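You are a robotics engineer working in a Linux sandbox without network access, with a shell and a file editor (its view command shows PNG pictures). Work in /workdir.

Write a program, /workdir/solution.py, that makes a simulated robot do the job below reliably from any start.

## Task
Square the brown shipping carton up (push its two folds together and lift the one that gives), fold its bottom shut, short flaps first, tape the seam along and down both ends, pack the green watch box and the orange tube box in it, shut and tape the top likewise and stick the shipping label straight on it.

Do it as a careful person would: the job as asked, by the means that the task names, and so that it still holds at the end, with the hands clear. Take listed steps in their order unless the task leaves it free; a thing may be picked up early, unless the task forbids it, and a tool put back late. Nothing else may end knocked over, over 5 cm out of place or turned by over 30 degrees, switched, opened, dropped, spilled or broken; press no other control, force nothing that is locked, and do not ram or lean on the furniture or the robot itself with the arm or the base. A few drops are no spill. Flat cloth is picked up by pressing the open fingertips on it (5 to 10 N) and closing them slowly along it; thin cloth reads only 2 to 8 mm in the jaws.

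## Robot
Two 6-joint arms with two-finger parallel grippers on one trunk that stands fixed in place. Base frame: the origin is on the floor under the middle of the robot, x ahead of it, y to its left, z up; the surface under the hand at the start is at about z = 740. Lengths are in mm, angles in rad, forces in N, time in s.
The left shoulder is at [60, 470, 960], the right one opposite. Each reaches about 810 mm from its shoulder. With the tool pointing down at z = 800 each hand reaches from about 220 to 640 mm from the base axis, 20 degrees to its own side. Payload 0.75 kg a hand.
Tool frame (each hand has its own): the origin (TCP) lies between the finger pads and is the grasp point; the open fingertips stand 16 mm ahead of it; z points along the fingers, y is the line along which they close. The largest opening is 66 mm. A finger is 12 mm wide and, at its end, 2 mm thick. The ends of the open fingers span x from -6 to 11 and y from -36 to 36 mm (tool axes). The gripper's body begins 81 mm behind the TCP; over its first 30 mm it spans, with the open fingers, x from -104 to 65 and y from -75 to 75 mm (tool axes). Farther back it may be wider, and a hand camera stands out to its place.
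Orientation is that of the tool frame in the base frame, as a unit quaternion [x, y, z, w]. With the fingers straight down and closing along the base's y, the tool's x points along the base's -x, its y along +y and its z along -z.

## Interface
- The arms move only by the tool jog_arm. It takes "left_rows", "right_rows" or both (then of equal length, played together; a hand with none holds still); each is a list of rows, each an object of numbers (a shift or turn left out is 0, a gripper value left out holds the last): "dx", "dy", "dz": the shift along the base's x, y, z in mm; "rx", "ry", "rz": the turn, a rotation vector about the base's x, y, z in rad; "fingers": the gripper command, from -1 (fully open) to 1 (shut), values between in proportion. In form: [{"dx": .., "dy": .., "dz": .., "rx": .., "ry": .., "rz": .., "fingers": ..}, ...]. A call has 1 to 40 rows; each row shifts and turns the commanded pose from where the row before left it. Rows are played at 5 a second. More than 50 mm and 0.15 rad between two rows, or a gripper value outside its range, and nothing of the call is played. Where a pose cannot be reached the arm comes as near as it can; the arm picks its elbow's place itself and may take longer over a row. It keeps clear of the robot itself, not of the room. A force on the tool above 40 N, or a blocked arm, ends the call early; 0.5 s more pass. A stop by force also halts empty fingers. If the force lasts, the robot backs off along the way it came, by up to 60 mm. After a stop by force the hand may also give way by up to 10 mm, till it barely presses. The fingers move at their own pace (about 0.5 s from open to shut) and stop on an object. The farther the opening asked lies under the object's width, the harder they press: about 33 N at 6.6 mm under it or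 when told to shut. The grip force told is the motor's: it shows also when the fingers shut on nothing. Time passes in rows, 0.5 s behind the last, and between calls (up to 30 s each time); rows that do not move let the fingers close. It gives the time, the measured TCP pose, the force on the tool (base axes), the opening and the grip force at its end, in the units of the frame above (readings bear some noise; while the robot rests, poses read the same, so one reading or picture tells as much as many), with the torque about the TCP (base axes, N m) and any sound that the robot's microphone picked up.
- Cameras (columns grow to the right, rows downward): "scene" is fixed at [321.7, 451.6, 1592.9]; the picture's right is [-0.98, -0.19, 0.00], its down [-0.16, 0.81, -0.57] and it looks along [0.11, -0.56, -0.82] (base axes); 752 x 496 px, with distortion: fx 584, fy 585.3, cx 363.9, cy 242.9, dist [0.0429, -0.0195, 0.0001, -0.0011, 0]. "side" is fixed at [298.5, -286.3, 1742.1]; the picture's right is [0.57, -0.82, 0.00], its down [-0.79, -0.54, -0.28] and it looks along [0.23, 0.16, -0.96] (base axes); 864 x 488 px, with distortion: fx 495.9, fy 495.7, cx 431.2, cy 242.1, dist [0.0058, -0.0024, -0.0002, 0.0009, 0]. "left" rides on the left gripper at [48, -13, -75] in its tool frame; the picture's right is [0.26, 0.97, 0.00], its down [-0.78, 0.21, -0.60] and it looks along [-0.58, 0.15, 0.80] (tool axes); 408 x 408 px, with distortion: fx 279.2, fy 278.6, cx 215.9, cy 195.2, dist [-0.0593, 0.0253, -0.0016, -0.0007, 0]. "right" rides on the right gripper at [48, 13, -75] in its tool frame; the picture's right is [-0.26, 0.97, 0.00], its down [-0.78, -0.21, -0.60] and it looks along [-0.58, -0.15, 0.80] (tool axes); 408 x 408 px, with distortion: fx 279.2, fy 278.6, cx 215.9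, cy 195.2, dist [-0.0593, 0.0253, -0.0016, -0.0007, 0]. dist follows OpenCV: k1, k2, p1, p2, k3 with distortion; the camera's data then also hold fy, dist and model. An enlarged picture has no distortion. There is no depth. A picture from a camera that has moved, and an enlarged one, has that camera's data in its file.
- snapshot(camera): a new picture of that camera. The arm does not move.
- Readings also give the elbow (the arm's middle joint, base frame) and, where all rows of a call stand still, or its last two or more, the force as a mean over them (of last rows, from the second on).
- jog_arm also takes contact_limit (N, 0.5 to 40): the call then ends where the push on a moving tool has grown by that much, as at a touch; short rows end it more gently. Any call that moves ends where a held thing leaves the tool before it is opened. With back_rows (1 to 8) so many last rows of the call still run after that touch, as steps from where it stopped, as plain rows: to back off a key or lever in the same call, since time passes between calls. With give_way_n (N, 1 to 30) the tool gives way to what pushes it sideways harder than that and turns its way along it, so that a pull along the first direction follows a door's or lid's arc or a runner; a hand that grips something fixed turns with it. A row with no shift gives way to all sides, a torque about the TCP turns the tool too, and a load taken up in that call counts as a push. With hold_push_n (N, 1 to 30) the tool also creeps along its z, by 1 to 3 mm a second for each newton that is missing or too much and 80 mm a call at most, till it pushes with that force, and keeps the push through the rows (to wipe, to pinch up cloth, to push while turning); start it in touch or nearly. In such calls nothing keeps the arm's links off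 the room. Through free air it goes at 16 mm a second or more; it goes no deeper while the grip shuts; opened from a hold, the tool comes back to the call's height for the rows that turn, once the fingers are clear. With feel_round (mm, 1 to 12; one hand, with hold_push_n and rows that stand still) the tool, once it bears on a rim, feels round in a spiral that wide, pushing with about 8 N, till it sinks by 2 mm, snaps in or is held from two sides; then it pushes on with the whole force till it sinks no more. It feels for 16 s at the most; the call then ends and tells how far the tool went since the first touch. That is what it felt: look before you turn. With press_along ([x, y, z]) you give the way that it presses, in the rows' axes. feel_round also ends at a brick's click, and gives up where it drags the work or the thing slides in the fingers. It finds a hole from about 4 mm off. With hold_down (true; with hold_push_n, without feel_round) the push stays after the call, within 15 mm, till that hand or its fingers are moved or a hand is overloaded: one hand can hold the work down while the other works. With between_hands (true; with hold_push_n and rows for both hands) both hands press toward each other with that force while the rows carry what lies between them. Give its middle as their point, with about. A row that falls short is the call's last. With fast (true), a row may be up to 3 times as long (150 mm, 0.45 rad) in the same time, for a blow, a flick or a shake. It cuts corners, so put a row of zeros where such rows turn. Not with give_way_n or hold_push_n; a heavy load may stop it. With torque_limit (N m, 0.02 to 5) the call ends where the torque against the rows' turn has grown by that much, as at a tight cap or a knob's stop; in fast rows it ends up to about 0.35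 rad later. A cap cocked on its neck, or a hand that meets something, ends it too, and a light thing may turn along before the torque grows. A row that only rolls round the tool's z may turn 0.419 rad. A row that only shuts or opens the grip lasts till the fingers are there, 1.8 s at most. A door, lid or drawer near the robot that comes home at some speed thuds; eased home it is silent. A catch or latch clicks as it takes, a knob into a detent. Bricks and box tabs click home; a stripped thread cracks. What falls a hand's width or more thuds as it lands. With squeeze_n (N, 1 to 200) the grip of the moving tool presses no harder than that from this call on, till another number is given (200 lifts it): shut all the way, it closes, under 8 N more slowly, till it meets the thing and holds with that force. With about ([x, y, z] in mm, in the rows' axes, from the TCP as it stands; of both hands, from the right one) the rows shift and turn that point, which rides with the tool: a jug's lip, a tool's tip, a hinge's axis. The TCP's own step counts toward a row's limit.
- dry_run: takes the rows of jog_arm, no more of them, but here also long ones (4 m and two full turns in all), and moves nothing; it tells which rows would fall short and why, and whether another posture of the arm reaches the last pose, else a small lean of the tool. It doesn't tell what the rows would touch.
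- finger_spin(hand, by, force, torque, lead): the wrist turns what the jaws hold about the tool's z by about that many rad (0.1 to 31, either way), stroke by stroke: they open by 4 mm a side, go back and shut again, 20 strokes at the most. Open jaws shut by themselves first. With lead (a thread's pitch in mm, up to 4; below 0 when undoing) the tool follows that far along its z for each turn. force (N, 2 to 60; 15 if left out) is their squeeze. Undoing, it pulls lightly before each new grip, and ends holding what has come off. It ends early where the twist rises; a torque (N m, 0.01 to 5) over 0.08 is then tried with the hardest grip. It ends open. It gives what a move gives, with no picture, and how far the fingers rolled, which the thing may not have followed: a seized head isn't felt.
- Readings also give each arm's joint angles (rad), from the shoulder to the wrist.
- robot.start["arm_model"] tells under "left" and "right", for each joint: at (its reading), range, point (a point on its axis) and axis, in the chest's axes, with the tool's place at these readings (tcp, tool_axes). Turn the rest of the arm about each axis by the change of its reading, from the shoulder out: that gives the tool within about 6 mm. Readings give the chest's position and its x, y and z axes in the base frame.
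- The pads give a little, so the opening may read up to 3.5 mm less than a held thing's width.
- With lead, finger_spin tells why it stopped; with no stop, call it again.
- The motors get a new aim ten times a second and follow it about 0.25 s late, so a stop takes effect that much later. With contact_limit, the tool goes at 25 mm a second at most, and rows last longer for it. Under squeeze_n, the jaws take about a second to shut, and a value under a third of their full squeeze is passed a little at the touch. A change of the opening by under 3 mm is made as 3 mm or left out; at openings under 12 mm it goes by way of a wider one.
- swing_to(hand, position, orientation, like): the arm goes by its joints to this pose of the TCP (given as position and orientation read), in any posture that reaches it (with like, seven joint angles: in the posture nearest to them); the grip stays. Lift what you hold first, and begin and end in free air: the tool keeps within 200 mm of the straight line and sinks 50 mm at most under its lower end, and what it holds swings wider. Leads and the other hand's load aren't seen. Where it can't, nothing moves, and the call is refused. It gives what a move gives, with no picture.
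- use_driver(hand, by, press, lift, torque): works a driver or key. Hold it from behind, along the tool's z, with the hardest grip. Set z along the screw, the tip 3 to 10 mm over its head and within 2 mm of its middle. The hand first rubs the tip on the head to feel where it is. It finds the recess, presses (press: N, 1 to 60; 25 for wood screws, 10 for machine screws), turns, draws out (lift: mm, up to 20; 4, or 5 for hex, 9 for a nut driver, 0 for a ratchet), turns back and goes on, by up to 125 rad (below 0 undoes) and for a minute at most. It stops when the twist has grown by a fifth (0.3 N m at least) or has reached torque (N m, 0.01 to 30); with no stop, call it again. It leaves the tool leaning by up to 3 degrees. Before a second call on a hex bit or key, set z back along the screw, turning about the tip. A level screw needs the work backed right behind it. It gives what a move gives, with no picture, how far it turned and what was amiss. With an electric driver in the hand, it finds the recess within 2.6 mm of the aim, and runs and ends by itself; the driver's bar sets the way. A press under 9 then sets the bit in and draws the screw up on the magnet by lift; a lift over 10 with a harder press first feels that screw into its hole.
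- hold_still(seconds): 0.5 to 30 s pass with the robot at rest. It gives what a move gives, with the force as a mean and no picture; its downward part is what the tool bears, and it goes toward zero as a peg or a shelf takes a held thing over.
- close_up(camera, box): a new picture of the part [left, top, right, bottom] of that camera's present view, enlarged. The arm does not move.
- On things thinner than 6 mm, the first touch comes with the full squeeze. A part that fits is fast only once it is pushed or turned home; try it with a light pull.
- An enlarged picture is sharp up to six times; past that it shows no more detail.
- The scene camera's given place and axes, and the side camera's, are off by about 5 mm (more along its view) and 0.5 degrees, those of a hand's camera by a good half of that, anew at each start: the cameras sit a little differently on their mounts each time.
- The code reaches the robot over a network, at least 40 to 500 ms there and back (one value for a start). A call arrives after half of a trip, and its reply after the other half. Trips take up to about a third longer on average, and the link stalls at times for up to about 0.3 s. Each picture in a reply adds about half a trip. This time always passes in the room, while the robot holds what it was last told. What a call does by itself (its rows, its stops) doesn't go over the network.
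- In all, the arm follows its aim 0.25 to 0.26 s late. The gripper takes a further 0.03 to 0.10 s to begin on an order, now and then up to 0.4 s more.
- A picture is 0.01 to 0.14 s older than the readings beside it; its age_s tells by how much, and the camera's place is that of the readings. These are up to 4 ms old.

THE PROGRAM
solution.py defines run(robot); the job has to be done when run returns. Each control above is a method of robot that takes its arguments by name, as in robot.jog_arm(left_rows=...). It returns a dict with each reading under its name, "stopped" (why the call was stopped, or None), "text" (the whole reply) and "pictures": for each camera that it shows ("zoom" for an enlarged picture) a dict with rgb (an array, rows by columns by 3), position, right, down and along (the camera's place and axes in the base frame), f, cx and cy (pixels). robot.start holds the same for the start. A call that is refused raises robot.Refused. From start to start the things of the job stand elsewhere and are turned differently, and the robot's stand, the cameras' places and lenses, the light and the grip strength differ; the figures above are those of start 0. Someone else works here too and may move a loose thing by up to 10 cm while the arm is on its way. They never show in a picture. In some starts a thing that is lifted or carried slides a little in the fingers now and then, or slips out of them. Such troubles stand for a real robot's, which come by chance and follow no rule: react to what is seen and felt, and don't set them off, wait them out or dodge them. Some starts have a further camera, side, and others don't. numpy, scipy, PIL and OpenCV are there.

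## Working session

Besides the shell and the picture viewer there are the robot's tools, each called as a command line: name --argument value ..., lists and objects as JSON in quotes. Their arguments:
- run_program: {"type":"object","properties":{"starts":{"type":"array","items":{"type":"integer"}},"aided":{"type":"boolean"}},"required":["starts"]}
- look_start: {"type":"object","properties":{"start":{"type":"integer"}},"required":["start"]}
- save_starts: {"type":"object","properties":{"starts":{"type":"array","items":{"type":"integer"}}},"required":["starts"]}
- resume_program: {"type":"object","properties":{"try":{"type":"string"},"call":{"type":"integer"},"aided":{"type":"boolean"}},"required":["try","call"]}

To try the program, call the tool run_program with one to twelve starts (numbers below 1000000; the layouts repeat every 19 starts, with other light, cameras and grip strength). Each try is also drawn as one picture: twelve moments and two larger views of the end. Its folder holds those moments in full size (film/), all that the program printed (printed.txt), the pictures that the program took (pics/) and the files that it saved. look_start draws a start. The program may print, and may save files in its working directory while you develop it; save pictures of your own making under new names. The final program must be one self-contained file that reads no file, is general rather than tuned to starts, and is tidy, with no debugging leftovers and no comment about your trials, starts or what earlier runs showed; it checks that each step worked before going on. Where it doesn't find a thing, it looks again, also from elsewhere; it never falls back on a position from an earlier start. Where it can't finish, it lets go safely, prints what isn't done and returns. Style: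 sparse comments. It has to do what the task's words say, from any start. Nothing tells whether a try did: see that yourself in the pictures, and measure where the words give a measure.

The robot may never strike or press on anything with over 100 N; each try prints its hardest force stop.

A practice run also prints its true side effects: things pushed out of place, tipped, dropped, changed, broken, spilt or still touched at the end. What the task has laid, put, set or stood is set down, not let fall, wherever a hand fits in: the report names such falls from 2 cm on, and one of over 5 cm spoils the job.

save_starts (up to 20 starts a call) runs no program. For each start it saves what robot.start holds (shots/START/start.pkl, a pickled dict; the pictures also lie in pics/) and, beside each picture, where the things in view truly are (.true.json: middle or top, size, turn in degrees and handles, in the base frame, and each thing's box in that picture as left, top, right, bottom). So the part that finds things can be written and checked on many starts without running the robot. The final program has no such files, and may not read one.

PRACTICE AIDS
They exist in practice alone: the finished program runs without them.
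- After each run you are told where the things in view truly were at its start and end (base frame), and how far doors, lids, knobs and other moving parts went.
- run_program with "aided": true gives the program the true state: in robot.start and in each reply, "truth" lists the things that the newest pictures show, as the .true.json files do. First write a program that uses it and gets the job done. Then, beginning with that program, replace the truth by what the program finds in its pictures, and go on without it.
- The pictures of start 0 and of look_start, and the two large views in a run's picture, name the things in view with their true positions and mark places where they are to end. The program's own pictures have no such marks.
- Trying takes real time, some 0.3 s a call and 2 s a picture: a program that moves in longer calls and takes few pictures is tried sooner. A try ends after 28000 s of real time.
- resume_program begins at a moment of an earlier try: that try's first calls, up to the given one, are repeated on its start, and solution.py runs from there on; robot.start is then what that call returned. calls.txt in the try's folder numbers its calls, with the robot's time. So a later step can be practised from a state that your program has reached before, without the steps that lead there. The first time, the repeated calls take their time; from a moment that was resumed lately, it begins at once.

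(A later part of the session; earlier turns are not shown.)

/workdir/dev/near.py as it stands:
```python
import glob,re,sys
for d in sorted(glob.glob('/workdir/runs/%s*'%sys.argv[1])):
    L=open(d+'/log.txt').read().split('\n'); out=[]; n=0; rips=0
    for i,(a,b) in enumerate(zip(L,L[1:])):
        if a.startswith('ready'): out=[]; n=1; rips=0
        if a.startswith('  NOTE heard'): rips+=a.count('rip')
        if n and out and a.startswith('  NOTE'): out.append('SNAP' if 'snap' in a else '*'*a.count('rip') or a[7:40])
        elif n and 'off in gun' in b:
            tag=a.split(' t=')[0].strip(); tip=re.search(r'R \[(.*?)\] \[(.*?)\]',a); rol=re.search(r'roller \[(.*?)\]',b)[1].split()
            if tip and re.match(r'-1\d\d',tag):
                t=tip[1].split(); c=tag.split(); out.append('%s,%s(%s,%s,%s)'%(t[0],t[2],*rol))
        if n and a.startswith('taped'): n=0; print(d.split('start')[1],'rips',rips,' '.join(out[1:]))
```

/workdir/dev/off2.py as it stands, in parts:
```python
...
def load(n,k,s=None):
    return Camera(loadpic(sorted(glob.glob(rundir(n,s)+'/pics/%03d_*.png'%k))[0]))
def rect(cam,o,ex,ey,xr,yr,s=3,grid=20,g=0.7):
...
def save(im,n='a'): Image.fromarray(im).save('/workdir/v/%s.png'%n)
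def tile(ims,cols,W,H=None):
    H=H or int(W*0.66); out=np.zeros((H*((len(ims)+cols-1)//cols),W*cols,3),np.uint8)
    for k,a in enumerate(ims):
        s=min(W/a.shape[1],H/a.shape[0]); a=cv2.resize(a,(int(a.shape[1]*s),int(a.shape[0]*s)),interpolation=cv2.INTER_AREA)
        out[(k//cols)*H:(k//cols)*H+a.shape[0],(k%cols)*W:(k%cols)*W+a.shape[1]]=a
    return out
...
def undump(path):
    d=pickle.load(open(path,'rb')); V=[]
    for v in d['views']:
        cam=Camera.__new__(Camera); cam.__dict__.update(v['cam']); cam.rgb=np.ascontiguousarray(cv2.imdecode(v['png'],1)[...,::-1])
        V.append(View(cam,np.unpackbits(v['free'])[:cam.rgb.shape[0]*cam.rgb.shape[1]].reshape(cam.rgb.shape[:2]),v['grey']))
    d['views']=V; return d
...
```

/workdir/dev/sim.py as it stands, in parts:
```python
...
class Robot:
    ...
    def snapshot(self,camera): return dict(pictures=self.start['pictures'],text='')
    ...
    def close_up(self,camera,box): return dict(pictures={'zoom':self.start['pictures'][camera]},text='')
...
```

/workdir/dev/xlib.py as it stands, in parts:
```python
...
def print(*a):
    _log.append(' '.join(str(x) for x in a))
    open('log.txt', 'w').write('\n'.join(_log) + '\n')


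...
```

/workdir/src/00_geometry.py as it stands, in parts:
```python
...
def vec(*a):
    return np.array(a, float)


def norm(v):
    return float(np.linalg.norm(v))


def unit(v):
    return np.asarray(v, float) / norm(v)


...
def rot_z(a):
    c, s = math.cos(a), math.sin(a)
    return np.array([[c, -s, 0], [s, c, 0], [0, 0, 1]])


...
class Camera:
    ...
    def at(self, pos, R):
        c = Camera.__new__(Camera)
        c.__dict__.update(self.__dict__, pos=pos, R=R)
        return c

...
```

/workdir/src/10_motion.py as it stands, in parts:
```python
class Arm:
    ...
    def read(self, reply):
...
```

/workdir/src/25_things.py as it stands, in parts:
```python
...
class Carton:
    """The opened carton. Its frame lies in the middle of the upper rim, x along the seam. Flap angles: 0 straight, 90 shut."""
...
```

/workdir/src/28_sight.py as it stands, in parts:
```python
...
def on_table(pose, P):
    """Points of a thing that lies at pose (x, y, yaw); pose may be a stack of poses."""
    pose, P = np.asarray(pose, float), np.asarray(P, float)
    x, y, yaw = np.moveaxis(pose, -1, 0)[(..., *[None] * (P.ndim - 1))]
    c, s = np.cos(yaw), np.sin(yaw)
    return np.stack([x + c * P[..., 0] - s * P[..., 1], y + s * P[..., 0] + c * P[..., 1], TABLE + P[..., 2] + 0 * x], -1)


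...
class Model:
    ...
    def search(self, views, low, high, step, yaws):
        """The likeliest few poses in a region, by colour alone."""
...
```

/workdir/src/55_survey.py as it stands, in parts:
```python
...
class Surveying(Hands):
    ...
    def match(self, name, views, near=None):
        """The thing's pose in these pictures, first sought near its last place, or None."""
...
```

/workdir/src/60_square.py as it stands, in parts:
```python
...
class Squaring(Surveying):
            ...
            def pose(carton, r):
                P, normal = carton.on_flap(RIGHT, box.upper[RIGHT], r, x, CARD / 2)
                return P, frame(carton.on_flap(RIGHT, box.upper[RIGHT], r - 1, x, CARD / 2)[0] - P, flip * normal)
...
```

View /workdir/v/a.png

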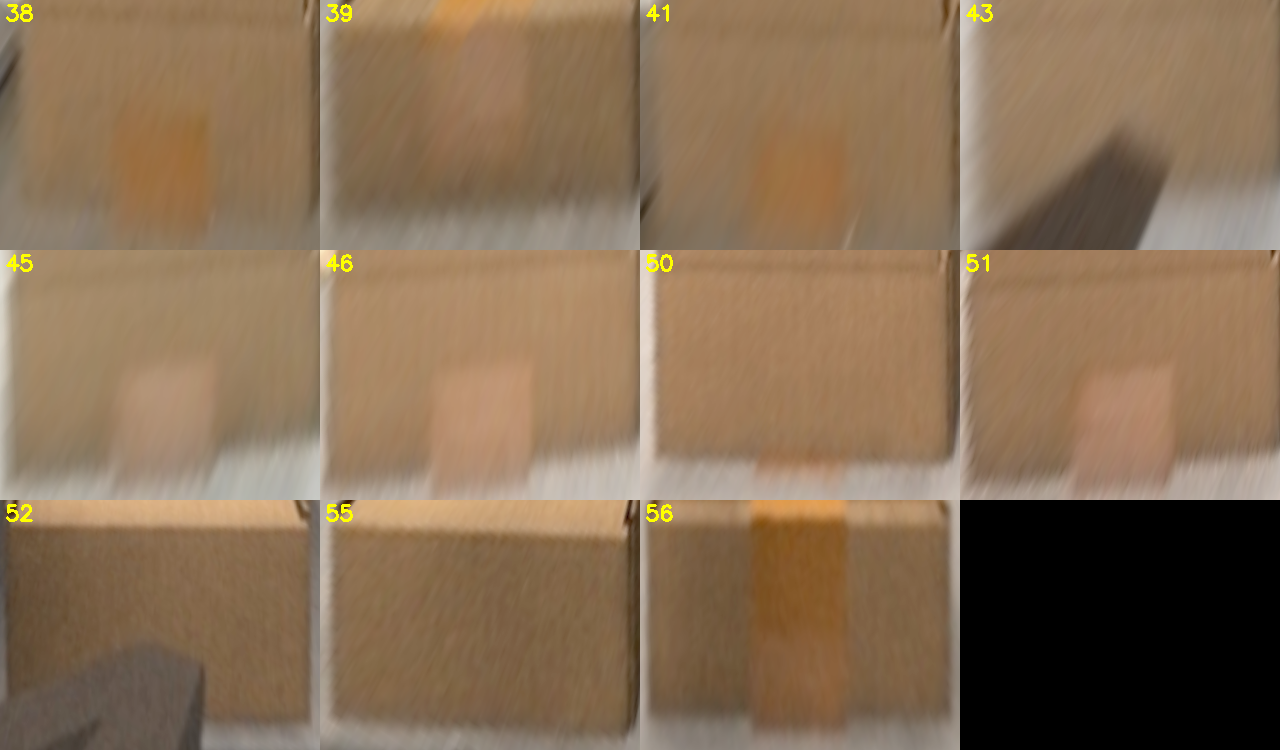

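```bash
cd /workdir && python3 - <<'E'
exec(open('/workdir/dev/off2.py').read())
import glob
c=[]
for f in glob.glob('/workdir/runs/058*/d*_gun.pkl'):
    d=pickle.load(open(f,'rb')); pose=d['pose']; P=on_table(pose,vec(90,-30,29))
    for i,v in enumerate(d['views']):
        w=v['cam']['pos']-P; c.append((norm(w)/v['cam']['K'][0,0], unit(w)@rot_z(pose[2]), f,i))
ims=[]
top=sorted([x for x in c if x[1][2]>0.97],key=lambda x:x[0])[:1]+sorted([x for x in c if x[1][1]<-0.3],key=lambda x:x[0])[:30:10]
for r,w,f,i in top:
    d=undump(f); v=d['views'][i]; pose=d['pose']; R=rot_z(pose[2]); print(r,w,f,i)
    ims.append(rect(v.cam,on_table(pose,53*Z),R[:,0],R[:,1],(-50,180),(-90,75),s=3,grid=20))
save(tile(ims,2,690,495))
E
```

```text
1.2964420747968939 [-0.  -0.1  1. ] /workdir/runs/058_start55/d084_gun.pkl 3
0.9916036545807871 [-0.2 -0.4  0.9] /workdir/runs/058_start55/d040_gun.pkl 0
1.017207274263069 [-0.5 -0.3  0.8] /workdir/runs/058_start48/d034_gun.pkl 0
```

View /workdir/v/a.png

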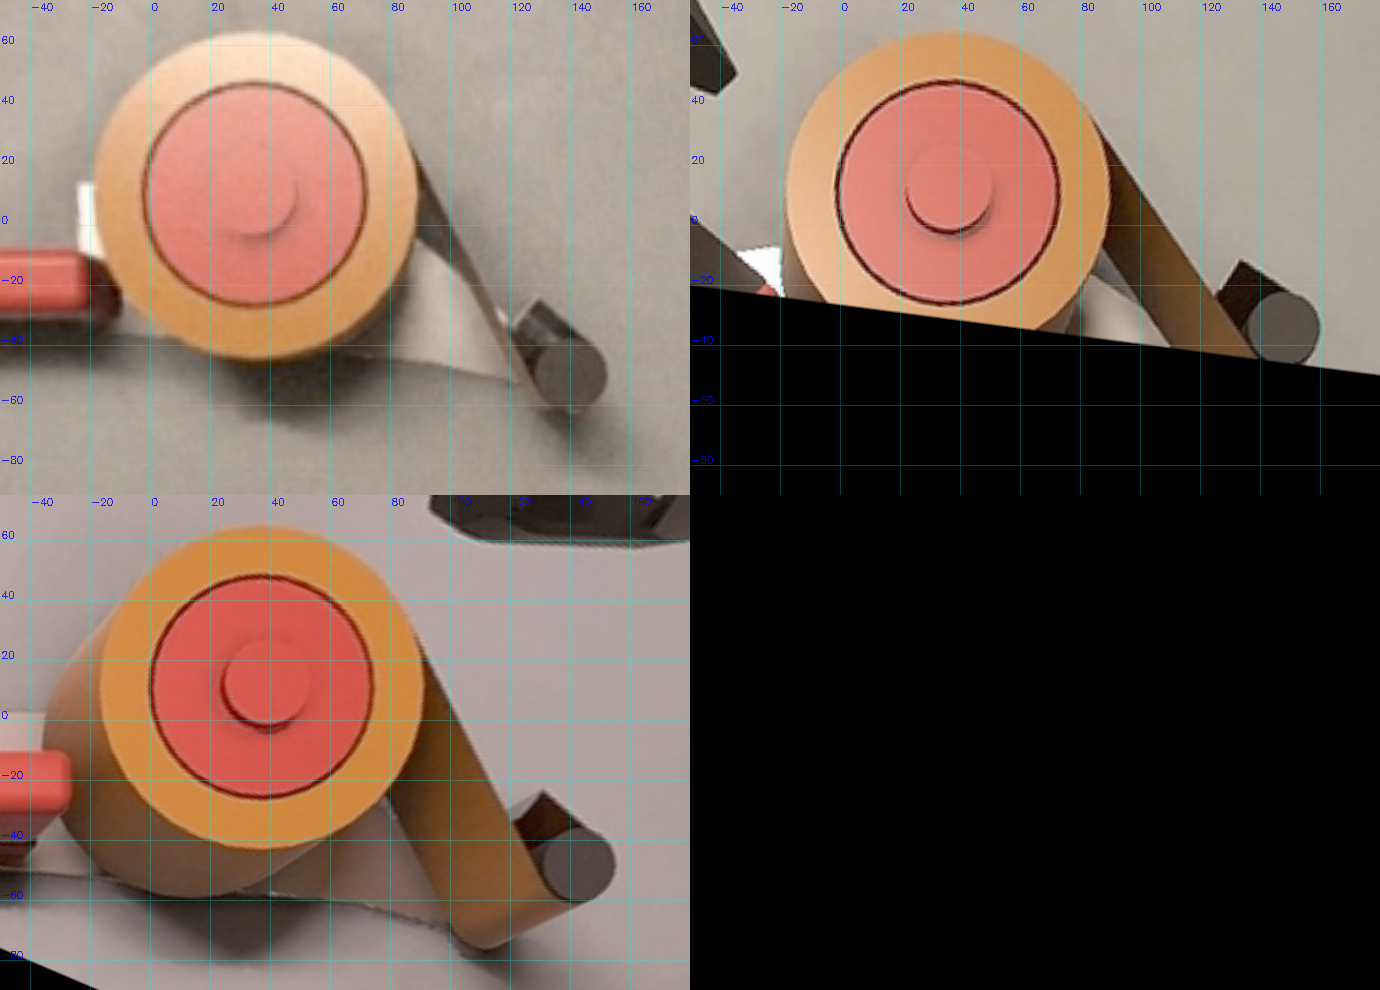

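```bash
cd /workdir && cat > dev/leg.py <<'E'
import glob,re,sys
rows=[]
for d in [d for a in sys.argv[1:] for d in sorted(glob.glob('/workdir/runs/%s*'%a))]:
    L=open(d+'/log.txt').read().split('\n')
    for i,a in enumerate(L):
        if a.startswith('ready'):
            s=''; info=None; j=i+1
            while j<len(L)-1 and not re.match(r'1\d\d [0-9]|TROUBLE|taped',L[j]):
                if 'heard' in L[j]: s+='*'*L[j].count('rip')+'S'*L[j].count('snap')
                elif re.match(r'1\d\d -',L[j]):
                    s+='.'
                    if re.match(r'1\d\d -36',L[j]): info=re.search(r'R (\[.*?\] \[.*?\])',L[j])[1]+re.search(r' \[[^\]]*\] yaw -?\d+',L[j])[0]+' '+L[j+1].strip()
                j+=1
            rows.append((s.count('*'),d[-11:],s,re.sub(' +',' ',info or '')))
for r in sorted(rows): print('%s %-10s %s'%r[1:])
E
python3 dev/leg.py 058
```

```text
058_start39 ....       [108 2 -39] [ 5 1 -6] [ 382 -107 922] yaw 2 roller [121 -2 -40] off in gun [ 4 12 4] turn [ 0.1 -0.5 3.9] T [ 0.2 -0.6 -0.1]
058_start43 ....       [103 5 -38] [ 4 1 -7] [ 374 -110 922] yaw 4 roller [122 1 -38] off in gun [ 3 19 4] turn [ 0.1 -0.6 6.1] T [ 0.2 -0.5 -0.1]
058_start43 ....       [103 5 -41] [ 4 2 -7] [ 371 -106 922] yaw 2 roller [122 5 -42] off in gun [ 4 19 1] turn [-0.1 0.7 6.3] T [ 0.1 -0.5 -0.1]
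058_start43 ....       [109 2 -40] [ 5 1 -8] [ 365 -104 848] yaw 0 roller [119 17 -42] off in gun [ 3 11 -15] turn [-0.6 3.3 3.7] T [ 0. -0.7 -0.1]
058_start48 ....       [111 -1 -40] [ 7 1 -8] [ 369 -103 922] yaw 3 roller [121 22 -43] off in gun [ 4 10 -23] turn [-1.2 6.7 3.5] T [ 0.1 -0.7 -0.1]
058_start48 ....       [114 -3 -40] [ 6 0 -8] [371 -99 922] yaw 3 roller [124 48 -34] off in gun [ -4 11 -51] turn [-1.5 8. 3.9] T [-0. -0.8 -0.4]
058_start50 ....       [112 1 -43] [ 1 -1 -6] [ 407 -112 922] yaw 8 roller [122 0 -43] off in gun [ 2 10 1] turn [-0. 0.1 3.6] T [ 0.2 -0.6 -0. ]
058_start51 ....       [111 0 -39] [ 6 1 -7] [ 373 -111 922] yaw 5 roller [121 34 -43] off in gun [ 5 10 -34] turn [-1.2 6.7 3. ] T [ 0. -0.8 -0.2]
058_start52 ....       [101 -1 -40] [ 4 1 -8] [ 395 -101 848] yaw 1 roller [121 11 -42] off in gun [ 5 20 -12] turn [-0.7 4. 6.4] T [ 0.1 -0.5 -0.1]
058_start52 ....       [102 0 -40] [ 4 1 -7] [ 396 -101 848] yaw 2 roller [121 5 -43] off in gun [ 6 19 -5] turn [-0.3 1.9 6. ] T [ 0.1 -0.5 -0.1]
058_start52 ....       [102 1 -41] [ 6 1 -7] [ 397 -101 848] yaw 2 roller [120 8 -41] off in gun [ 3 18 -7] turn [-0.4 2. 5.6] T [ 0.1 -0.6 -0.1]
058_start52 ....       [104 1 -39] [ 4 1 -6] [ 397 -101 848] yaw 2 roller [121 9 -39] off in gun [ 2 16 -8] turn [-0.5 2.6 5.3] T [ 0.1 -0.5 -0.2]
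058_start55 ....       [103 4 -33] [-4 -2 -6] [ 422 -114 922] yaw 8 roller [121 5 -35] off in gun [ 5 17 -1] turn [-0.2 1.1 4.9] T [ 0.2 -0.3 -0.1]
058_start55 ....       [104 2 -40] [ 0 0 -7] [ 416 -111 922] yaw 7 roller [121 7 -44] off in gun [ 7 17 -5] turn [-0.4 2.3 4.7] T [ 0.2 -0.4 -0. ]
058_start55 ....       [105 0 -39] [ 5 1 -7] [403 -99 848] yaw 3 roller [122 21 -42] off in gun [ 5 17 -21] turn [-1. 5.7 5.3] T [ 0.1 -0.7 -0.2]
058_start43 ....*      [101 3 -39] [ 6 2 -7] [ 366 -103 848] yaw 0 roller [121 -1 -38] off in gun [ 1 20 5] turn [ 0.1 -0.7 6.3] T [ 0. -0.5 0. ]
058_start45 .*...      [110 1 -38] [ 6 1 -7] [ 376 -108 922] yaw 3 roller [119 -4 -39] off in gun [2 9 6] turn [ 0.2 -0.8 3.1] T [ 0.2 -0.6 -0. ]
058_start52 *....      [104 0 -40] [ 4 1 -7] [ 397 -101 848] yaw 2 roller [121 6 -41] off in gun [ 4 16 -6] turn [-0.4 2. 5.2] T [ 0.1 -0.6 -0. ]
058_start52 *....      [104 0 -41] [ 4 1 -7] [ 396 -101 848] yaw 2 roller [121 4 -42] off in gun [ 4 17 -4] turn [-0.3 1.4 5.6] T [ 0.1 -0.6 -0.2]
058_start52 .*...      [105 0 -40] [ 5 0 -7] [ 397 -101 848] yaw 2 roller [121 6 -41] off in gun [ 4 16 -6] turn [-0.3 1.5 5.1] T [ 0.1 -0.6 -0.2]
058_start52 ..*..      [103 -1 -41] [ 4 0 -7] [ 395 -101 848] yaw 1 roller [122 4 -41] off in gun [ 3 20 -5] turn [-0.3 1.5 6.2] T [ 0.1 -0.6 -0.1]
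058_start52 ....*      [106 3 -40] [ 4 2 -7] [ 402 -120 922] yaw 4 roller [121 8 -42] off in gun [ 4 14 -4] turn [-0.3 1.5 4.8] T [ 0.2 -0.6 -0.1]
058_start55 *....      [105 -1 -40] [ 5 1 -8] [403 -99 848] yaw 3 roller [120 7 -47] off in gun [ 9 14 -8] turn [-0.3 1.6 3.8] T [ 0. -0.7 -0.1]
058_start38 .*.*..     [112 3 -40] [ 3 1 -7] [ 411 -123 922] yaw 7 roller [122 7 -41] off in gun [ 2 10 -3] turn [-0.1 0.8 3.4] T [ 0.2 -0.7 -0.1]
058_start46 .*...*     [112 -3 -39] [ 6 2 -6] [ 367 -143 922] yaw 5 roller [123 5 -43] off in gun [ 6 10 -7] turn [-0.2 1.1 3.3] T [ 0.2 -0.8 -0.1]
058_start41 .*.*.*.    [112 4 -40] [ 3 0 -8] [ 411 -115 922] yaw 1 roller [122 2 -40] off in gun [ 1 10 2] turn [-0.1 0.5 3.1] T [ 0.1 -0.7 -0. ]
058_start51 .*.*.*.    [111 1 -39] [ 6 1 -8] [385 -92 922] yaw 8 roller [122 -1 -39] off in gun [ 2 11 2] turn [-0. 0.1 3.4] T [ 0.2 -0.7 -0. ]
058_start56 .*.*.*.    [111 2 -40] [ 6 2 -7] [ 378 -119 922] yaw 5 roller [121 5 -41] off in gun [ 3 10 -3] turn [-0.1 0.5 3.1] T [ 0.2 -0.8 -0.1]
058_start38 *.*S.*.*.  [109 -4 -40] [ 5 0 -8] [ 406 -110 848] yaw 0 roller [121 1 -41] off in gun [ 3 11 -4] turn [-0.2 1.1 3.7] T [ 0.1 -0.8 -0.1]
058_start39 *.*S.*.*.  [112 -1 -39] [ 5 1 -8] [ 375 -103 848] yaw -1 roller [121 7 -41] off in gun [ 3 8 -7] turn [-0.3 1.5 2.6] T [ 0. -0.8 -0.1]
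058_start41 *.*S.*.*.  [112 -1 -40] [ 5 0 -7] [ 398 -100 848] yaw 0 roller [121 7 -43] off in gun [ 4 8 -8] turn [-0.4 1.9 2.6] T [ 0.1 -0.9 -0.1]
058_start45 *.*.*..*   [114 0 -39] [ 6 1 -7] [371 -99 848] yaw -2 roller [122 -1 -36] off in gun [-1 8 1] turn [ 0. -0. 2.9] T [ 0.1 -0.8 -0.1]
058_start51 *.*S.*.*.  [111 3 -39] [ 6 0 -7] [ 365 -116 848] yaw 1 roller [120 4 -39] off in gun [ 1 9 -1] turn [-0. 0.2 2.8] T [ 0.1 -0.8 -0. ]
058_start56 *.*S.*.*.  [110 -2 -40] [ 5 1 -7] [ 369 -102 848] yaw 2 roller [121 1 -40] off in gun [ 2 11 -3] turn [-0.1 0.7 3.5] T [ 0.1 -0.7 -0.1]
```

```bash
cd /workdir && awk '$2>543 && $2<553' runs/058_start48/calls.txt; cat > solution.py <<'E'
def run(robot):
    s=robot.start
    print({k:s[k] for k in s if k.startswith('left_')})
    for n in ('scene','side'):
        import numpy as np
        c=robot.snapshot(camera=n)['pictures'][n]
        d=np.array(s['left_position'])-c['position']; z=d@c['along']; u=c['cx']+c['f']*(d@c['right'])/z; v=c['cy']+c['f']*(d@c['down'])/z
        robot.close_up(camera=n,box=[int(u-45),int(v-35),int(u+45),int(v+35)])
    robot.snapshot(camera='left')
E
python3 dev/near.py 058 | cut -c1-250
```

```text
348 543.4 s jog_arm
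349 544.5 s jog_arm
350 547.6 s jog_arm
351 549.7 s jog_arm
352 551.9 s jog_arm
353 552.0 s close_up
354 552.2 s close_up
355 552.4 s snapshot
38 rips 12 -129,-2(-128,-9,-1) -126,-17(-124,-1,-15) * -122,-23(-121,-5,-23) * -121,-39(-121,-9,-39) -121,-56(-122,-5,-56) SNAP
38 rips 15 -126,-4(-123,1,1) -125,-18(-121,5,-14) * -123,-22(-121,7,-19) -122,-40(-121,7,-37) SNAP -122,-57(-119,3,-54) SNAP
39 rips 10 -129,-3(-124,-12,-1) -127,-17(-124,-5,-16) * -122,-23(-121,-8,-25) * -122,-38(-122,-13,-40) -122,-55(-122,-13,-58) SNAP
39 rips 17 -126,-3(-122,2,0) -125,-18(-121,4,-15) * -123,-22(-122,5,-24) * -123,-39(-121,1,-39) SNAP -123,-56(-121,0,-58) SNAP
41 rips 12 -129,-5(-127,-14,-2) -125,-18(-124,-9,-15) * -112,-19(-120,-15,-29) -110,-35(-120,-13,-49) -110,-52(-121,-9,-66)
41 rips 14 -130,-5(-125,-5,-5) -126,-19(-121,3,-18) * -118,-21(-120,5,-30) * -116,-39(-119,2,-47) SNAP -116,-56(-120,1,-65) SNAP
43 rips 9 -126,-2(-122,-5,2) -126,-17(-120,3,-12) * -120,-22(-120,-5,-25) * -120,-37(-120,-11,-40) -120,-54(-121,-10,-57) SNAP
43 rips 11 -128,-4(-125,-9,-1) -126,-16(-124,-3,-14) * -118,-21(-121,-12,-26) * -118,-38(-121,-13,-42) -118,-54(-121,-11,-59) SNAP
43 rips 2 -127,-3(-129,4,-7) -126,-17(-127,11,-22) -111,-18(-120,7,-32) -111,-36(-121,5,-52) * -110,-52(-121,6,-69) SNAP
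43 rips 11 -127,-2(-123,-4,4) -127,-17(-122,2,-10) * -119,-20(-121,-11,-22) * -119,-37(-121,-9,-39) SNAP -119,-55(-121,-14,-58) SNAP
45 rips 13 -126,-2(-126,-11,-2) -126,-17(-124,-8,-15) * -121,-21(-120,-8,-21) -121,-38(-120,-9,-37) * -121,-56(-120,-8,-57) SNAP
45 rips 16 -127,-3(-126,-5,2) -124,-18(-124,-1,-12) * -119,-20(-121,0,-16) * -119,-39(-121,0,-36) SNAP -119,-56(-120,-4,-52) SNAP
46 rips 12 -127,0(-122,-4,-2) -126,-18(-121,0,-21) * -116,-20(-120,-1,-33) * -113,-35(-122,-7,-53) -113,-51(-121,-6,-68)
48 rips 2 -126,-3(-120,4,3) -128,-19(-121,11,-12) * -125,-23(-120,3,-20) -125,-39(-120,4,-37) * -125,-55(-120,5,-53) SNAP
48 rips 1 -137,-4(-142,-57,-4) -136,-17(-141,-47,-17) -117,-17(-123,-58,-18) -117,-34(-124,-51,-36) -117,-52(-123,-51,-53)
50 rips 8 -129,-1(-127,-12,0) -126,-18(-126,-7,-18) -112,-17(-121,-13,-30) -110,-33(-120,-11,-48) -110,-52(-122,-7,-68)
51 rips 0 -116,7(-102,18,13) -107,7(-96,26,13) -111,6(-100,22,12) -114,5(-100,20,14) -120,4(-106,23,14) -124,4(-115,23,5) -124,2(-114,21,8) -130,-13(-114,21,7)
51 rips 15 -128,0(-125,-8,3) -125,-17(-123,-4,-15) * -123,-21(-121,-3,-18) -123,-38(-122,-2,-37) * -123,-54(-122,-2,-52) SNAP
51 rips 15 -127,-2(-122,5,3) -124,-17(-120,11,-13) * -122,-22(-121,11,-21) -123,-38(-123,6,-38) SNAP -122,-55(-122,7,-56) SNAP
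52 rips 8 -126,2(-126,-11,0) -126,-19(-125,-9,-22) -107,-19(-121,-16,-39) -106,-34(-121,-12,-55) -105,-52(-120,-10,-73)
52 rips 8 -130,-5(-132,-7,-8) -126,-18(-128,-1,-21) -107,-17(-122,-10,-36) -107,-35(-121,-6,-53) -105,-53(-121,-6,-73)
52 rips 10 -128,-3(-119,1,3) -128,-19(-121,4,-15) * -124,-23(-120,-3,-23) * -123,-40(-120,-2,-41) SNAP -123,-56(-121,-5,-59) SNAP
52 rips 11 -128,-4(-124,-9,-3) -125,-18(-122,1,-16) * -120,-23(-121,-9,-27) * -120,-41(-122,-10,-46) SNAP -120,-57(-122,-13,-63) SNAP
52 rips 10 -125,-2(-119,-8,1) -126,-19(-119,-3,-16) * -121,-22(-122,-11,-29) * -121,-39(-122,-13,-46) SNAP -121,-56(-121,-11,-62) SNAP
52 rips 8 -128,-4(-130,-11,-6) -125,-18(-126,-3,-21) -109,-18(-121,-10,-35) -107,-36(-122,-9,-56) -107,-51(-122,-8,-72)
52 rips 10 -128,-5(-125,-5,-2) -124,-18(-122,3,-14) * -118,-21(-121,-6,-25) * -118,-39(-121,-9,-43) SNAP -118,-56(-122,-9,-61) SNAP
52 rips 11 -128,-4(-125,-8,-3) -125,-18(-121,2,-16) * -120,-22(-121,-7,-25) * -119,-39(-121,-11,-44) SNAP -119,-57(-122,-11,-63) SNAP
52 rips 7 -129,-5(-129,-11,-6) -125,-18(-126,-5,-20) * -108,-19(-121,-13,-37) -105,-36(-121,-9,-56) -105,-52(-121,-7,-73)
55 rips 9 -129,-3(-121,-7,0) -129,-20(-121,-3,-17) SNAP -122,-24(-120,-15,-29) * -122,-40(-120,-13,-45) -122,-56(-120,-11,-60) SNAP
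55 rips 10 -131,-3(-125,-12,-1) -127,-18(-121,-9,-16) * -122,-24(-121,-16,-29) * -121,-38(-121,-19,-43) -121,-56(-120,-15,-60) SNAP
55 rips 8 -129,-2(-123,-4,-6) -127,-19(-122,2,-23) -113,-21(-120,-10,-42) -111,-36(-122,-9,-60) -110,-54(-123,-13,-79)
55 rips 8 -128,-2(-121,0,1) -127,-19(-120,6,-17) * -124,-24(-120,3,-25) * -123,-39(-121,2,-41) SNAP -123,-56(-120,4,-57) SNAP
56 rips 14 -128,-3(-128,-8,-3) -127,-17(-125,-4,-17) * -116,-18(-120,-5,-25) * -115,-35(-121,-5,-45) -114,-51(-121,-4,-62)
56 rips 16 -126,-2(-123,-3,2) -126,-18(-123,5,-14) * -122,-22(-120,5,-19) -121,-37(-120,0,-37) SNAP -121,-55(-119,-2,-53) SNAP
```

resume_program --try "058_start48" --call 355

```text
start 48: the program ran to its end; ended at 552 s after 5 calls; force stops 1, the hardest at 50 N; side effects: none; picture: runs/060_start48/film.png
truly, at the start (base frame, mm): brown shipping carton middle [384.0, -96.0, 742.0], turned -85.0 degrees; green watch box middle [329.0, 306.0, 770.0], turned -102.0 degrees; brown shipping carton inside top [338.0, -100.0, 818.0], turned -85.0 degrees; orange tube box middle [430.0, 216.0, 768.0], turned -2.0 degrees; shipping label middle [558.0, 194.0, 815.0], turned -77.0 degrees; brown shipping carton left bottom flap middle [295.0, -74.0, 748.0], turned to 0.0 degrees (shut 90.0, open 0.0); brown shipping carton front bottom flap middle [293.0, -104.0, 742.0], turned to 0.0 degrees (shut 90.0, open 0.0); brown shipping carton left wall middle [382.0, -66.0, 748.0], turned to 2.0 degrees (shut 90.0, open 0.0); order board middle [374.0, 269.0, 744.0], turned -81.0 degrees; brown shipping carton back bottom flap middle [306.0, -254.0, 751.0], turned to 0.0 degrees (shut 90.0, open 0.0); brown shipping carton left top flap middle [469.0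, -59.0, 748.0], turned to 0.0 degrees (shut 90.0, open 0.0); brown shipping carton back wall middle [397.0, -246.0, 751.0], turned to 178.0 degrees (shut 90.0, open 0.0); brown shipping carton front top flap middle [475.0, -89.0, 742.0], turned to 0.0 degrees (shut 90.0, open 0.0); brown shipping carton right bottom flap middle [313.0, -283.0, 744.0], turned to -0.0 degrees (shut 90.0, open 0.0); brown shipping carton right wall middle [400.0, -276.0, 744.0], turned to 2.0 degrees (shut 90.0, open 0.0); label feeder middle [583.0, 200.0, 777.0], turned -77.0 degrees
truly, at the end (base frame, mm): brown shipping carton middle [365.0, -26.0, 869.0], turned -177.0 degrees; green watch box middle [329.0, 306.0, 770.0], turned -102.0 degrees; brown shipping carton inside top [370.0, -103.0, 916.0], turned -177.0 degrees; orange tube box middle [430.0, 216.0, 768.0], turned -2.0 degrees; shipping label middle [558.0, 194.0, 815.0], turned -77.0 degrees; brown shipping carton back bottom flap middle [369.0, -142.0, 922.0], turned to 90.3 degrees (shut 90.0, open 0.0); brown shipping carton front bottom flap middle [367.0, -65.0, 922.0], turned to 90.3 degrees (shut 90.0, open 0.0); brown shipping carton left bottom flap middle [437.0, -98.0, 918.0], turned to 90.0 degrees (shut 90.0, open 0.0); brown shipping carton right bottom flap middle [300.0, -108.0, 918.0], turned to 90.0 degrees (shut 90.0, open 0.0); brown shipping carton back wall middle [371.0, -180.0, 869.0], turned to 91.2 degrees (shut 90.0, open 0.0); brown shipping carton left wall middle [475.0, -97.0, 869.0], turned to 88.8 degrees (shut 90.0, open 0.0); brown shipping carton right wall middle [262.0, -110.0, 869.0], turned to 88.8 degrees (shut 90.0, open 0.0); brown shipping carton back top flap middle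 [371.0, -179.0, 778.0], turned to 1.0 degrees (shut 90.0, open 0.0); brown shipping carton left top flap middle [475.0, -97.0, 782.0], turned to -0.4 degrees (shut 90.0, open 0.0); brown shipping carton right top flap middle [262.0, -109.0, 782.0], turned to 0.4 degrees (shut 90.0, open 0.0); red tape gun middle [436.0, -416.0, 769.0], turned 3.0 degrees
truly, parts that move: brown shipping carton left bottom flap turns from 90 (shut) to 0 (open) degrees: 0 at the start, 0 to 91.1 on the way, 90 at the end; brown shipping carton front bottom flap turns from 90 (shut) to 0 (open) degrees: 0 at the start, -1.4 to 90.4 on the way, 90.3 at the end; brown shipping carton left wall turns from 90 (shut) to 0 (open) degrees: 2 at the start, 2 to 88.8 on the way, 88.8 at the end; brown shipping carton back bottom flap turns from 90 (shut) to 0 (open) degrees: 0 at the start, -42.3 to 90.4 on the way, 90.3 at the end; brown shipping carton left top flap turns from 90 (shut) to 0 (open) degrees: 0 at the start, -0.4 to 0 on the way, -0.4 at the end; brown shipping carton back wall turns from 90 (shut) to 0 (open) degrees: 178 at the start, 91.2 to 178 on the way, 91.2 at the end; brown shipping carton front top flap turns from 90 (shut) to 0 (open) degrees: 0 at the start, -3 to 3.1 on the way, 1.3 at the end; brown shipping carton right bottom flap turns from 90 (shut) to 0 (open) degrees: -0 at the start, -0 to 93.4 on the way, 90 at the end
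{'left_position': [363.6, -114.2, 933.8], 'left_orientation': [0.02, 0.894, -0.447, 0.032], 'left_force': [-2.0, 3.4, 0.3], 'left_torque': [-0.05, -0.01, 0.09], 'left_opening': 0.0, 'left_grip_force': 26.0, 'left_joint angles': [0.962, 0.681, 0.0, 1.237, 0.909, 0.571, 0.293], 'left_elbow': [194.9, 276.9, 1154.9]}
```

```bash
cd /workdir && cat runs/060*/printed.txt; python3 - <<'E'
exec(open('dev/off2.py').read())
import glob
fs=sorted(glob.glob('runs/060*/pics/*.png'))[-5:]; print(fs)
save(tile([np.array(Image.open(f).convert('RGB')) for f in fs if 'zoom' in f or 'left' in f],3,480,408))
E
```

```text
{'left_position': [363.6, -114.2, 933.8], 'left_orientation': [0.02, 0.894, -0.447, 0.032], 'left_force': [-2.0, 3.4, 0.3], 'left_torque': [-0.05, -0.01, 0.09], 'left_opening': 0.0, 'left_grip_force': 26.0, 'left_joint angles': [0.962, 0.681, 0.0, 1.237, 0.909, 0.571, 0.293], 'left_elbow': [194.9, 276.9, 1154.9]}
['runs/060_start48/pics/399_scene.png', 'runs/060_start48/pics/400_zoom.png', 'runs/060_start48/pics/401_side.png', 'runs/060_start48/pics/402_zoom.png', 'runs/060_start48/pics/403_left.png']
```

View /workdir/v/a.png

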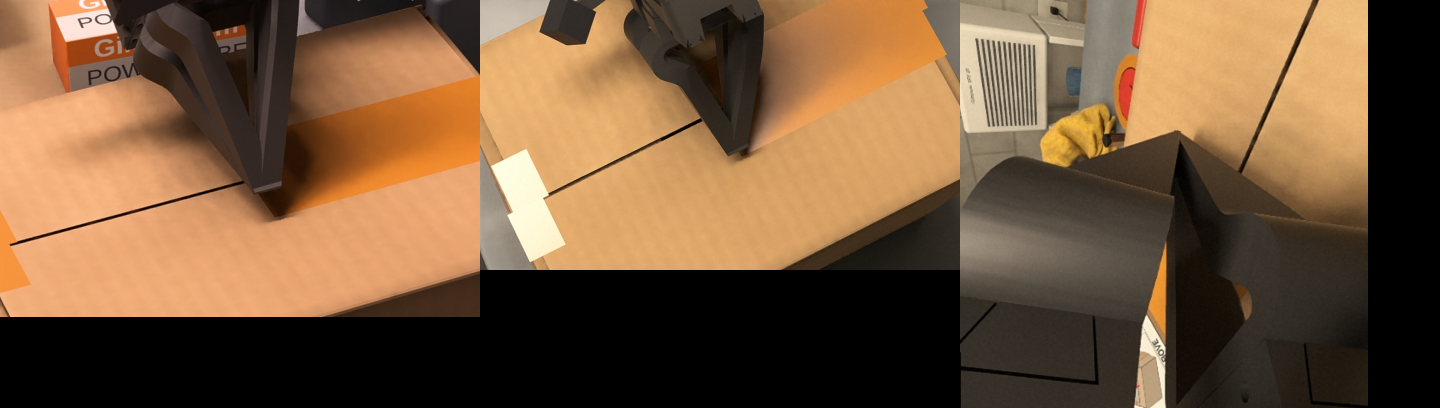

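```bash
cd /workdir && cat > dev/nearpic.py <<'E'
exec(open('/workdir/dev/off2.py').read())
import glob,re
ims=[]
for r in sorted(glob.glob('/workdir/runs/%s*'%sys.argv[1])):
    fs=sorted(glob.glob(r+'/d*.pkl')); n=0; last=None; seen=set()
    for l in open(r+'/log.txt'):
        if re.match(r'  (fit|match|flap)',l): n+=1; last=n
        if l.startswith('  TAPE'):
            d=undump(fs[last-1]); box=Carton(**d['true']); P=box.at(-108.5,0,-30)
            key=box.p[2]>880,'True' in l
            if key in seen: continue
            seen.add(key)
            v=max(d['views'],key=lambda v:unit(v.cam.pos-P)@-box.R[:,0])
            im=rect(v.cam,box.at(-108.5,0,0),-box.R[:,1],Z,(-60,60),(-100,20),s=2,grid=0)
            cv2.putText(im,r.split('start')[1]+' '+'tb'[int(key[0])]+' '+'FT'[key[1]],(5,20),0,0.6,(255,255,0),2); ims.append(im)
save(tile(ims,7,200,200))
E
python3 dev/nearpic.py 058
```

```text
(no output)
```

View /workdir/v/a.png

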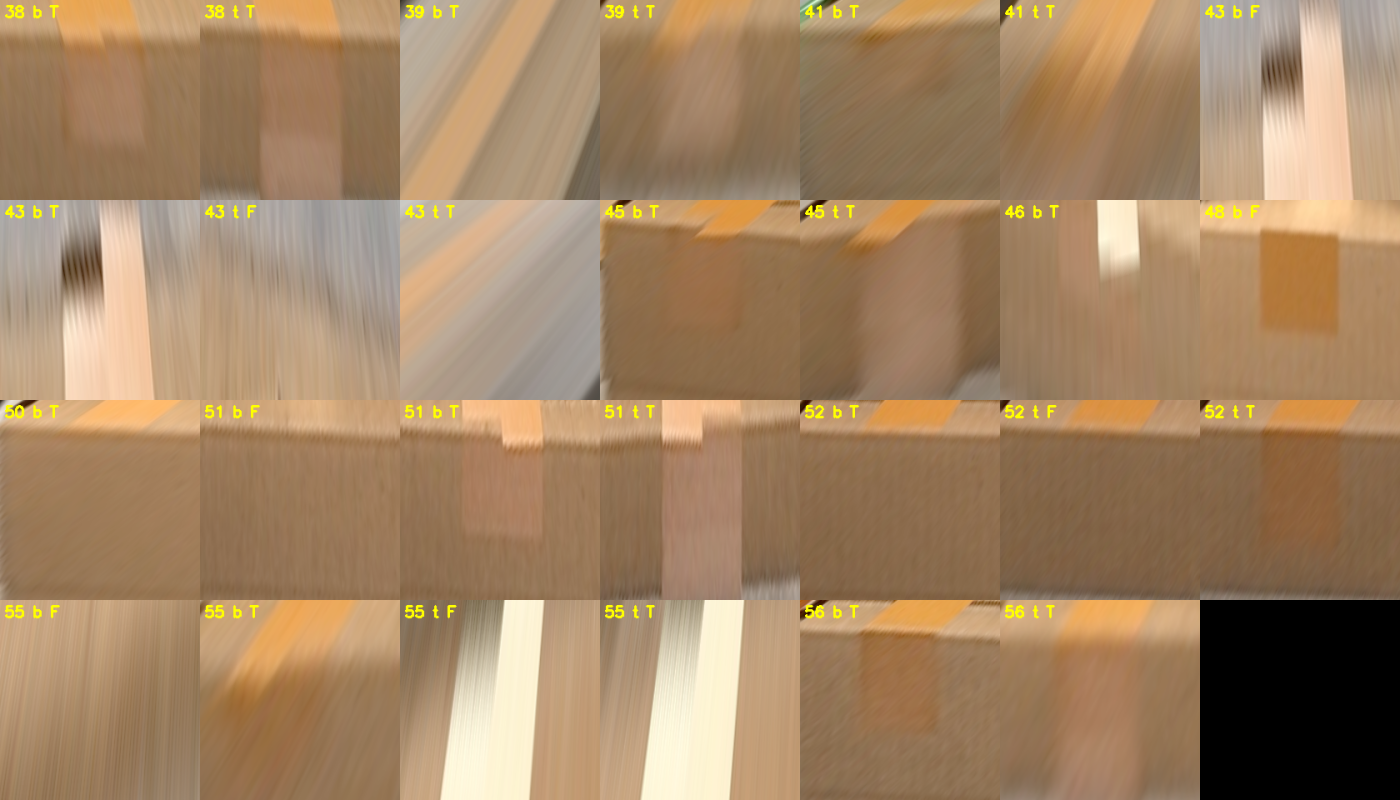

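```bash
cd /workdir && cat > dev/strip.py <<'E'
import glob,re,sys
for d in [d for a in sys.argv[1].split(',') for d in sorted(glob.glob('/workdir/runs/%s*'%a))]:
    L=open(d+'/log.txt').read().split('\n'); out=None
    for a,b in zip(L,L[1:]):
        if a.startswith('ready'): out=[]
        if out is None: continue
        if a.startswith('  NOTE heard'): out.append(''.join({'rip':'*','snap':'SNAP'}[w] for w in re.findall('rip|snap',a)))
        elif 'off in gun' in b and (re.match(r'-?\d',a) or a.startswith('after')):
            c=a.split(' t=')[0].split(); t=re.search(r'R \[(.*?)\]',a)[1].split(); r=re.search(r'roller \[(.*?)\]',b)[1].split(); T=re.search(r'T \[(.*?)\]',b)[1].split(); turn=re.search(r'turn \[(.*?)\]',b)[1].split()
            if re.search(sys.argv[2],' '.join(c)): out.append('%s,%s|y%s T%s a%.0f'%(t[0],t[2],r[1],T[1],float(turn[2])))
        if a.startswith(('taped','TROUBLE')): print(d.split('start')[1],'  '.join(out)); out=None
E
python3 dev/strip.py 058 '^-116' | sed -E 's/^([0-9]+) [*SNAP ]*/\1 /'; python3 dev/strip.py 058_start43,058_start55,058_start38,058_start52 '^(-?[0-9]+ 11|after)' | head -13
```

```text
38 -122,-23|y-5 T1. a1  *  -121,-39|y-9 T1.1 a0  -121,-56|y-5 T1.1 a0  SNAP
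38 -123,-22|y7 T1.1 a2  -122,-40|y7 T1.2 a2  *SNAP*  -122,-57|y3 T1.2 a2  SNAP
39 -122,-23|y-8 T1. a1  *  -122,-38|y-13 T1.2 a0  -122,-55|y-13 T1.1 a0  SNAP
39 -123,-22|y5 T1.3 a0  *  -123,-39|y1 T1.2 a1  SNAP*  -123,-56|y0 T1.3 a0  SNAP
41 -112,-19|y-15 T0.8 a-4  -110,-35|y-13 T0.9 a-5  -110,-52|y-9 T0.8 a-5
41 -118,-21|y5 T1. a-2  *  -116,-39|y2 T0.9 a-2  SNAP*  -116,-56|y1 T1. a-3  SNAP
43 -120,-22|y-5 T1. a0  *  -120,-37|y-11 T1.1 a1  -120,-54|y-10 T1.1 a0  SNAP
43 -118,-21|y-12 T1.1 a-0  *  -118,-38|y-13 T1.1 a-0  -118,-54|y-11 T1. a-1  SNAP
43 -111,-18|y7 T0.7 a-4  -111,-36|y5 T0.8 a-5  *  -110,-52|y6 T0.7 a-5  *SNAP
43 -119,-20|y-11 T1. a0  *  -119,-37|y-9 T1. a0  SNAP*  -119,-55|y-14 T1.1 a0  SNAP
45 -121,-21|y-8 T1. a1  -121,-38|y-9 T1.1 a1  *  -121,-56|y-8 T1.1 a0  SNAP
45 -119,-20|y0 T1.1 a2  *  -119,-39|y0 T1.2 a1  *SNAP*  -119,-56|y-4 T1.2 a2  SNAP
46 -116,-20|y-1 T1. a-3  *  -113,-35|y-7 T1.1 a-5  -113,-51|y-6 T1. a-4
48 -125,-23|y3 T0.9 a3  -125,-39|y4 T1.2 a3  *  -125,-55|y5 T1.1 a2  SNAP
48 -117,-17|y-58 T0.6 a-0  -117,-34|y-51 T0.7 a-1  -117,-52|y-51 T0.7 a-0
50 -112,-17|y-13 T0.8 a-4  -110,-33|y-11 T0.8 a-4  -110,-52|y-7 T0.8 a-5
51 -124,4|y23 T-0.2 a2  -124,2|y21 T-0.7 a3  -130,-13|y21 T-0.8 a7
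51 -123,-21|y-3 T1. a1  -123,-38|y-2 T1. a1  *  -123,-54|y-2 T1. a1  SNAP
51 -122,-22|y11 T1.2 a1  -123,-38|y6 T1.1 a0  *SNAP*  -122,-55|y7 T1.2 a0  SNAP
52 -107,-19|y-16 T0.6 a-7  -106,-34|y-12 T0.7 a-7  -105,-52|y-10 T0.7 a-7
52 -107,-17|y-10 T0.7 a-6  -107,-35|y-6 T0.6 a-6  -105,-53|y-6 T0.7 a-7
52 -124,-23|y-3 T1.2 a1  *  -123,-40|y-2 T1.2 a1  SNAP*  -123,-56|y-5 T1.2 a0  SNAP
52 -120,-23|y-9 T1.1 a-1  *  -120,-41|y-10 T1.2 a-0  SNAP*  -120,-57|y-13 T1.2 a-1  SNAP
52 -121,-22|y-11 T1.2 a-1  *  -121,-39|y-13 T1.2 a-1  SNAP*  -121,-56|y-11 T1.2 a-0  SNAP
52 -109,-18|y-10 T0.6 a-6  -107,-36|y-9 T0.6 a-7  -107,-51|y-8 T0.6 a-7
52 -118,-21|y-6 T1. a-0  *  -118,-39|y-9 T1.2 a-0  SNAP*  -118,-56|y-9 T1.2 a-1  SNAP
52 -120,-22|y-7 T1.1 a-0  *  -119,-39|y-11 T1.1 a-1  SNAP*  -119,-57|y-11 T1.1 a-1  SNAP
52 -108,-19|y-13 T0.7 a-6  -105,-36|y-9 T0.6 a-7  -105,-52|y-7 T0.6 a-7
55 -122,-24|y-15 T1.2 a0  *  -122,-40|y-13 T1.2 a0  -122,-56|y-11 T1.1 a0  SNAP
55 -122,-24|y-16 T1.2 a-0  *  -121,-38|y-19 T1. a-0  -121,-56|y-15 T1.2 a0  SNAP
55 -113,-21|y-10 T0.8 a-6  -111,-36|y-9 T0.8 a-7  -110,-54|y-13 T0.7 a-8
55 -124,-24|y3 T1.1 a1  *  -123,-39|y2 T1.2 a0  SNAP*  -123,-56|y4 T1. a1  SNAP
56 -116,-18|y-5 T0.8 a-2  *  -115,-35|y-5 T0.9 a-3  -114,-51|y-4 T0.9 a-3
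56 -122,-22|y5 T1.1 a2  -121,-37|y0 T1.2 a1  *SNAP*  -121,-55|y-2 T1.1 a1  SNAP
43 *  82,15|y6 T-0.1 a4  *  65,12|y5 T-0.3 a4  *  39,10|y7 T-0.2 a4  *  16,9|y7 T-0.3 a4  *  -9,7|y5 T-0.3 a5  -10,3|y2 T-0.3 a6  *  -43,1|y3 T-0.3 a6  -76,1|y-1 T-0.3 a6  SNAP*  -106,1|y-3 T-0.4 a6  -126,-2|y-5 T0.3 a2  *  *  SNAP
43 *  81,15|y8 T-0. a3  66,13|y2 T-0.3 a3  *  35,11|y1 T-0.4 a3  *  7,10|y0 T-0.3 a3  *  -23,9|y2 T-0.4 a3  *  -25,6|y-1 T-0.4 a5  **  -51,3|y-2 T-0.4 a5  *  -80,3|y-4 T-0.4 a5  *  -107,3|y-6 T-0.5 a5  -128,-4|y-9 T0.4 a2  *  *  SNAP
43 87,16|y20 T0.1 a2  68,15|y14 T-0.3 a2  30,15|y23 T-0.2 a2  6,15|y16 T-0.2 a1  -22,15|y16 T-0.3 a2  -56,14|y15 T-0.3 a2  -60,12|y17 T-0.4 a2  -81,5|y10 T-0.6 a4  -106,4|y12 T-0.6 a4  -127,-3|y4 T0.3 a-0  *  *SNAP
43 *  78,12|y-1 T0.1 a3  *  63,11|y-3 T-0.2 a3  *  32,11|y1 T-0.1 a3  *  -1,11|y0 T-0.1 a3  *  -32,10|y-2 T-0.1 a3  *  -64,9|y1 T-0.2 a3  -67,8|y1 T-0.3 a3  *  -86,3|y-1 T-0.4 a4  *  -108,1|y-1 T-0.5 a5  -127,-2|y-4 T0.4 a3  *  *  SNAP*  SNAP
55 *  81,17|y9 T0. a4  *  67,14|y4 T-0.4 a4  *  36,12|y0 T-0.4 a4  *  4,10|y-2 T-0.2 a5  *  -26,9|y-1 T-0.3 a4  *  -55,7|y-4 T-0.3 a4  *  -85,6|y-3 T-0.3 a5  -89,-7|y9 T-0.2 a7  -111,-2|y-7 T-0.2 a7  -129,-3|y-7 T0.3 a2  SNAP*  *  SNAP
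55 *  83,15|y2 T-0.2 a4  *  65,12|y-3 T-0.3 a4  *  30,10|y-6 T-0.3 a4  *  -3,8|y-5 T-0.2 a4  *  -40,7|y-3 T-0.2 a5  *  -71,6|y-6 T-0.2 a5  *  -107,5|y-6 T-0.2 a5  *  -113,-5|y10 T0. a5  -114,-3|y-2 T-0.1 a6  -131,-3|y-12 T0.4 a2  *  *  SNAP
55 *  SNAP*  81,21|y12 T0. a1  68,20|y2 T-0.4 a2  *  36,18|y-1 T-0.4 a2  *  3,18|y0 T-0.5 a2  *  -32,17|y1 T-0.6 a2  *  -64,16|y1 T-0.5 a2  *  -100,16|y2 T-0.5 a2  *  -110,7|y10 T-0.1 a4  -107,4|y2 T-0.5 a5  -129,-2|y-4 T0.3 a0
55 83,17|y19 T0. a3  66,16|y13 T-0.3 a3  *  31,15|y13 T-0.3 a3  *  -2,13|y8 T-0.3 a3  *  -36,13|y5 T-0.3 a3  *  -70,12|y4 T-0.2 a3  *  -105,11|y4 T-0.3 a3  -112,5|y17 T-0.1 a4  -108,4|y6 T-0.6 a4  -128,-2|y0 T0.3 a2  *  *  SNAP*  SNAP
38 *  *  *  90,15|y9 T-0. a2  *  68,13|y1 T-0.3 a2  *  35,12|y0 T-0.2 a2  *  5,12|y1 T-0.3 a2  *  -26,11|y-1 T-0.4 a2  *  -56,11|y-1 T-0.4 a2  *  -87,10|y1 T-0.5 a2  -88,7|y-1 T-0.4 a3  *  -106,6|y-4 T-0.5 a3  -129,-2|y-9 T0.3 a1  *  *  SNAP
38 *  SNAP*  *  *  *  87,15|y4 T-0. a3  *  66,13|y0 T-0.2 a2  *  35,13|y2 T-0.3 a2  *  4,13|y6 T-0.2 a3  *  -29,13|y4 T-0.3 a3  *  -60,12|y4 T-0.3 a2  *  -92,12|y6 T-0.3 a3  *  -95,10|y6 T-0.4 a3  -105,6|y3 T-0.6 a4  -126,-4|y1 T0.4 a2  *  *SNAP*  SNAP
52 *  84,15|y8 T-0. a3  *  67,14|y6 T-0.4 a3  *  34,11|y1 T-0.3 a3  *  5,10|y-3 T-0.3 a4  *  -27,9|y-5 T-0.3 a4  *  -58,8|y-5 T-0.4 a4  -59,3|y-3 T-0.4 a5  *  -83,3|y-5 T-0.4 a5  *  -107,3|y-9 T-0.4 a4  -126,2|y-11 T0.3 a-0
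52 *  SNAP*  77,15|y4 T0. a3  64,14|y-1 T-0.2 a2  *  *  35,12|y-6 T-0.2 a2  *  3,12|y-4 T-0.2 a2  *  -30,12|y-2 T-0.3 a2  *  -61,12|y-3 T-0.3 a2  *  -93,12|y-3 T-0.3 a2  -96,9|y-3 T-0.4 a2  -108,3|y-4 T-0.5 a4  -130,-5|y-7 T0.4 a-1
52 79,16|y14 T-0.1 a4  *  67,15|y9 T-0.3 a4  *  36,14|y11 T-0.3 a5  *  3,13|y9 T-0.3 a4  *  -29,13|y12 T-0.2 a4  *  -60,12|y8 T-0.3 a4  *  -91,12|y8 T-0.2 a5  -96,7|y8 T-0.2 a5  *  -108,1|y6 T-0.4 a6  -128,-3|y1 T0.4 a3  *  *  SNAP*  SNAP
```

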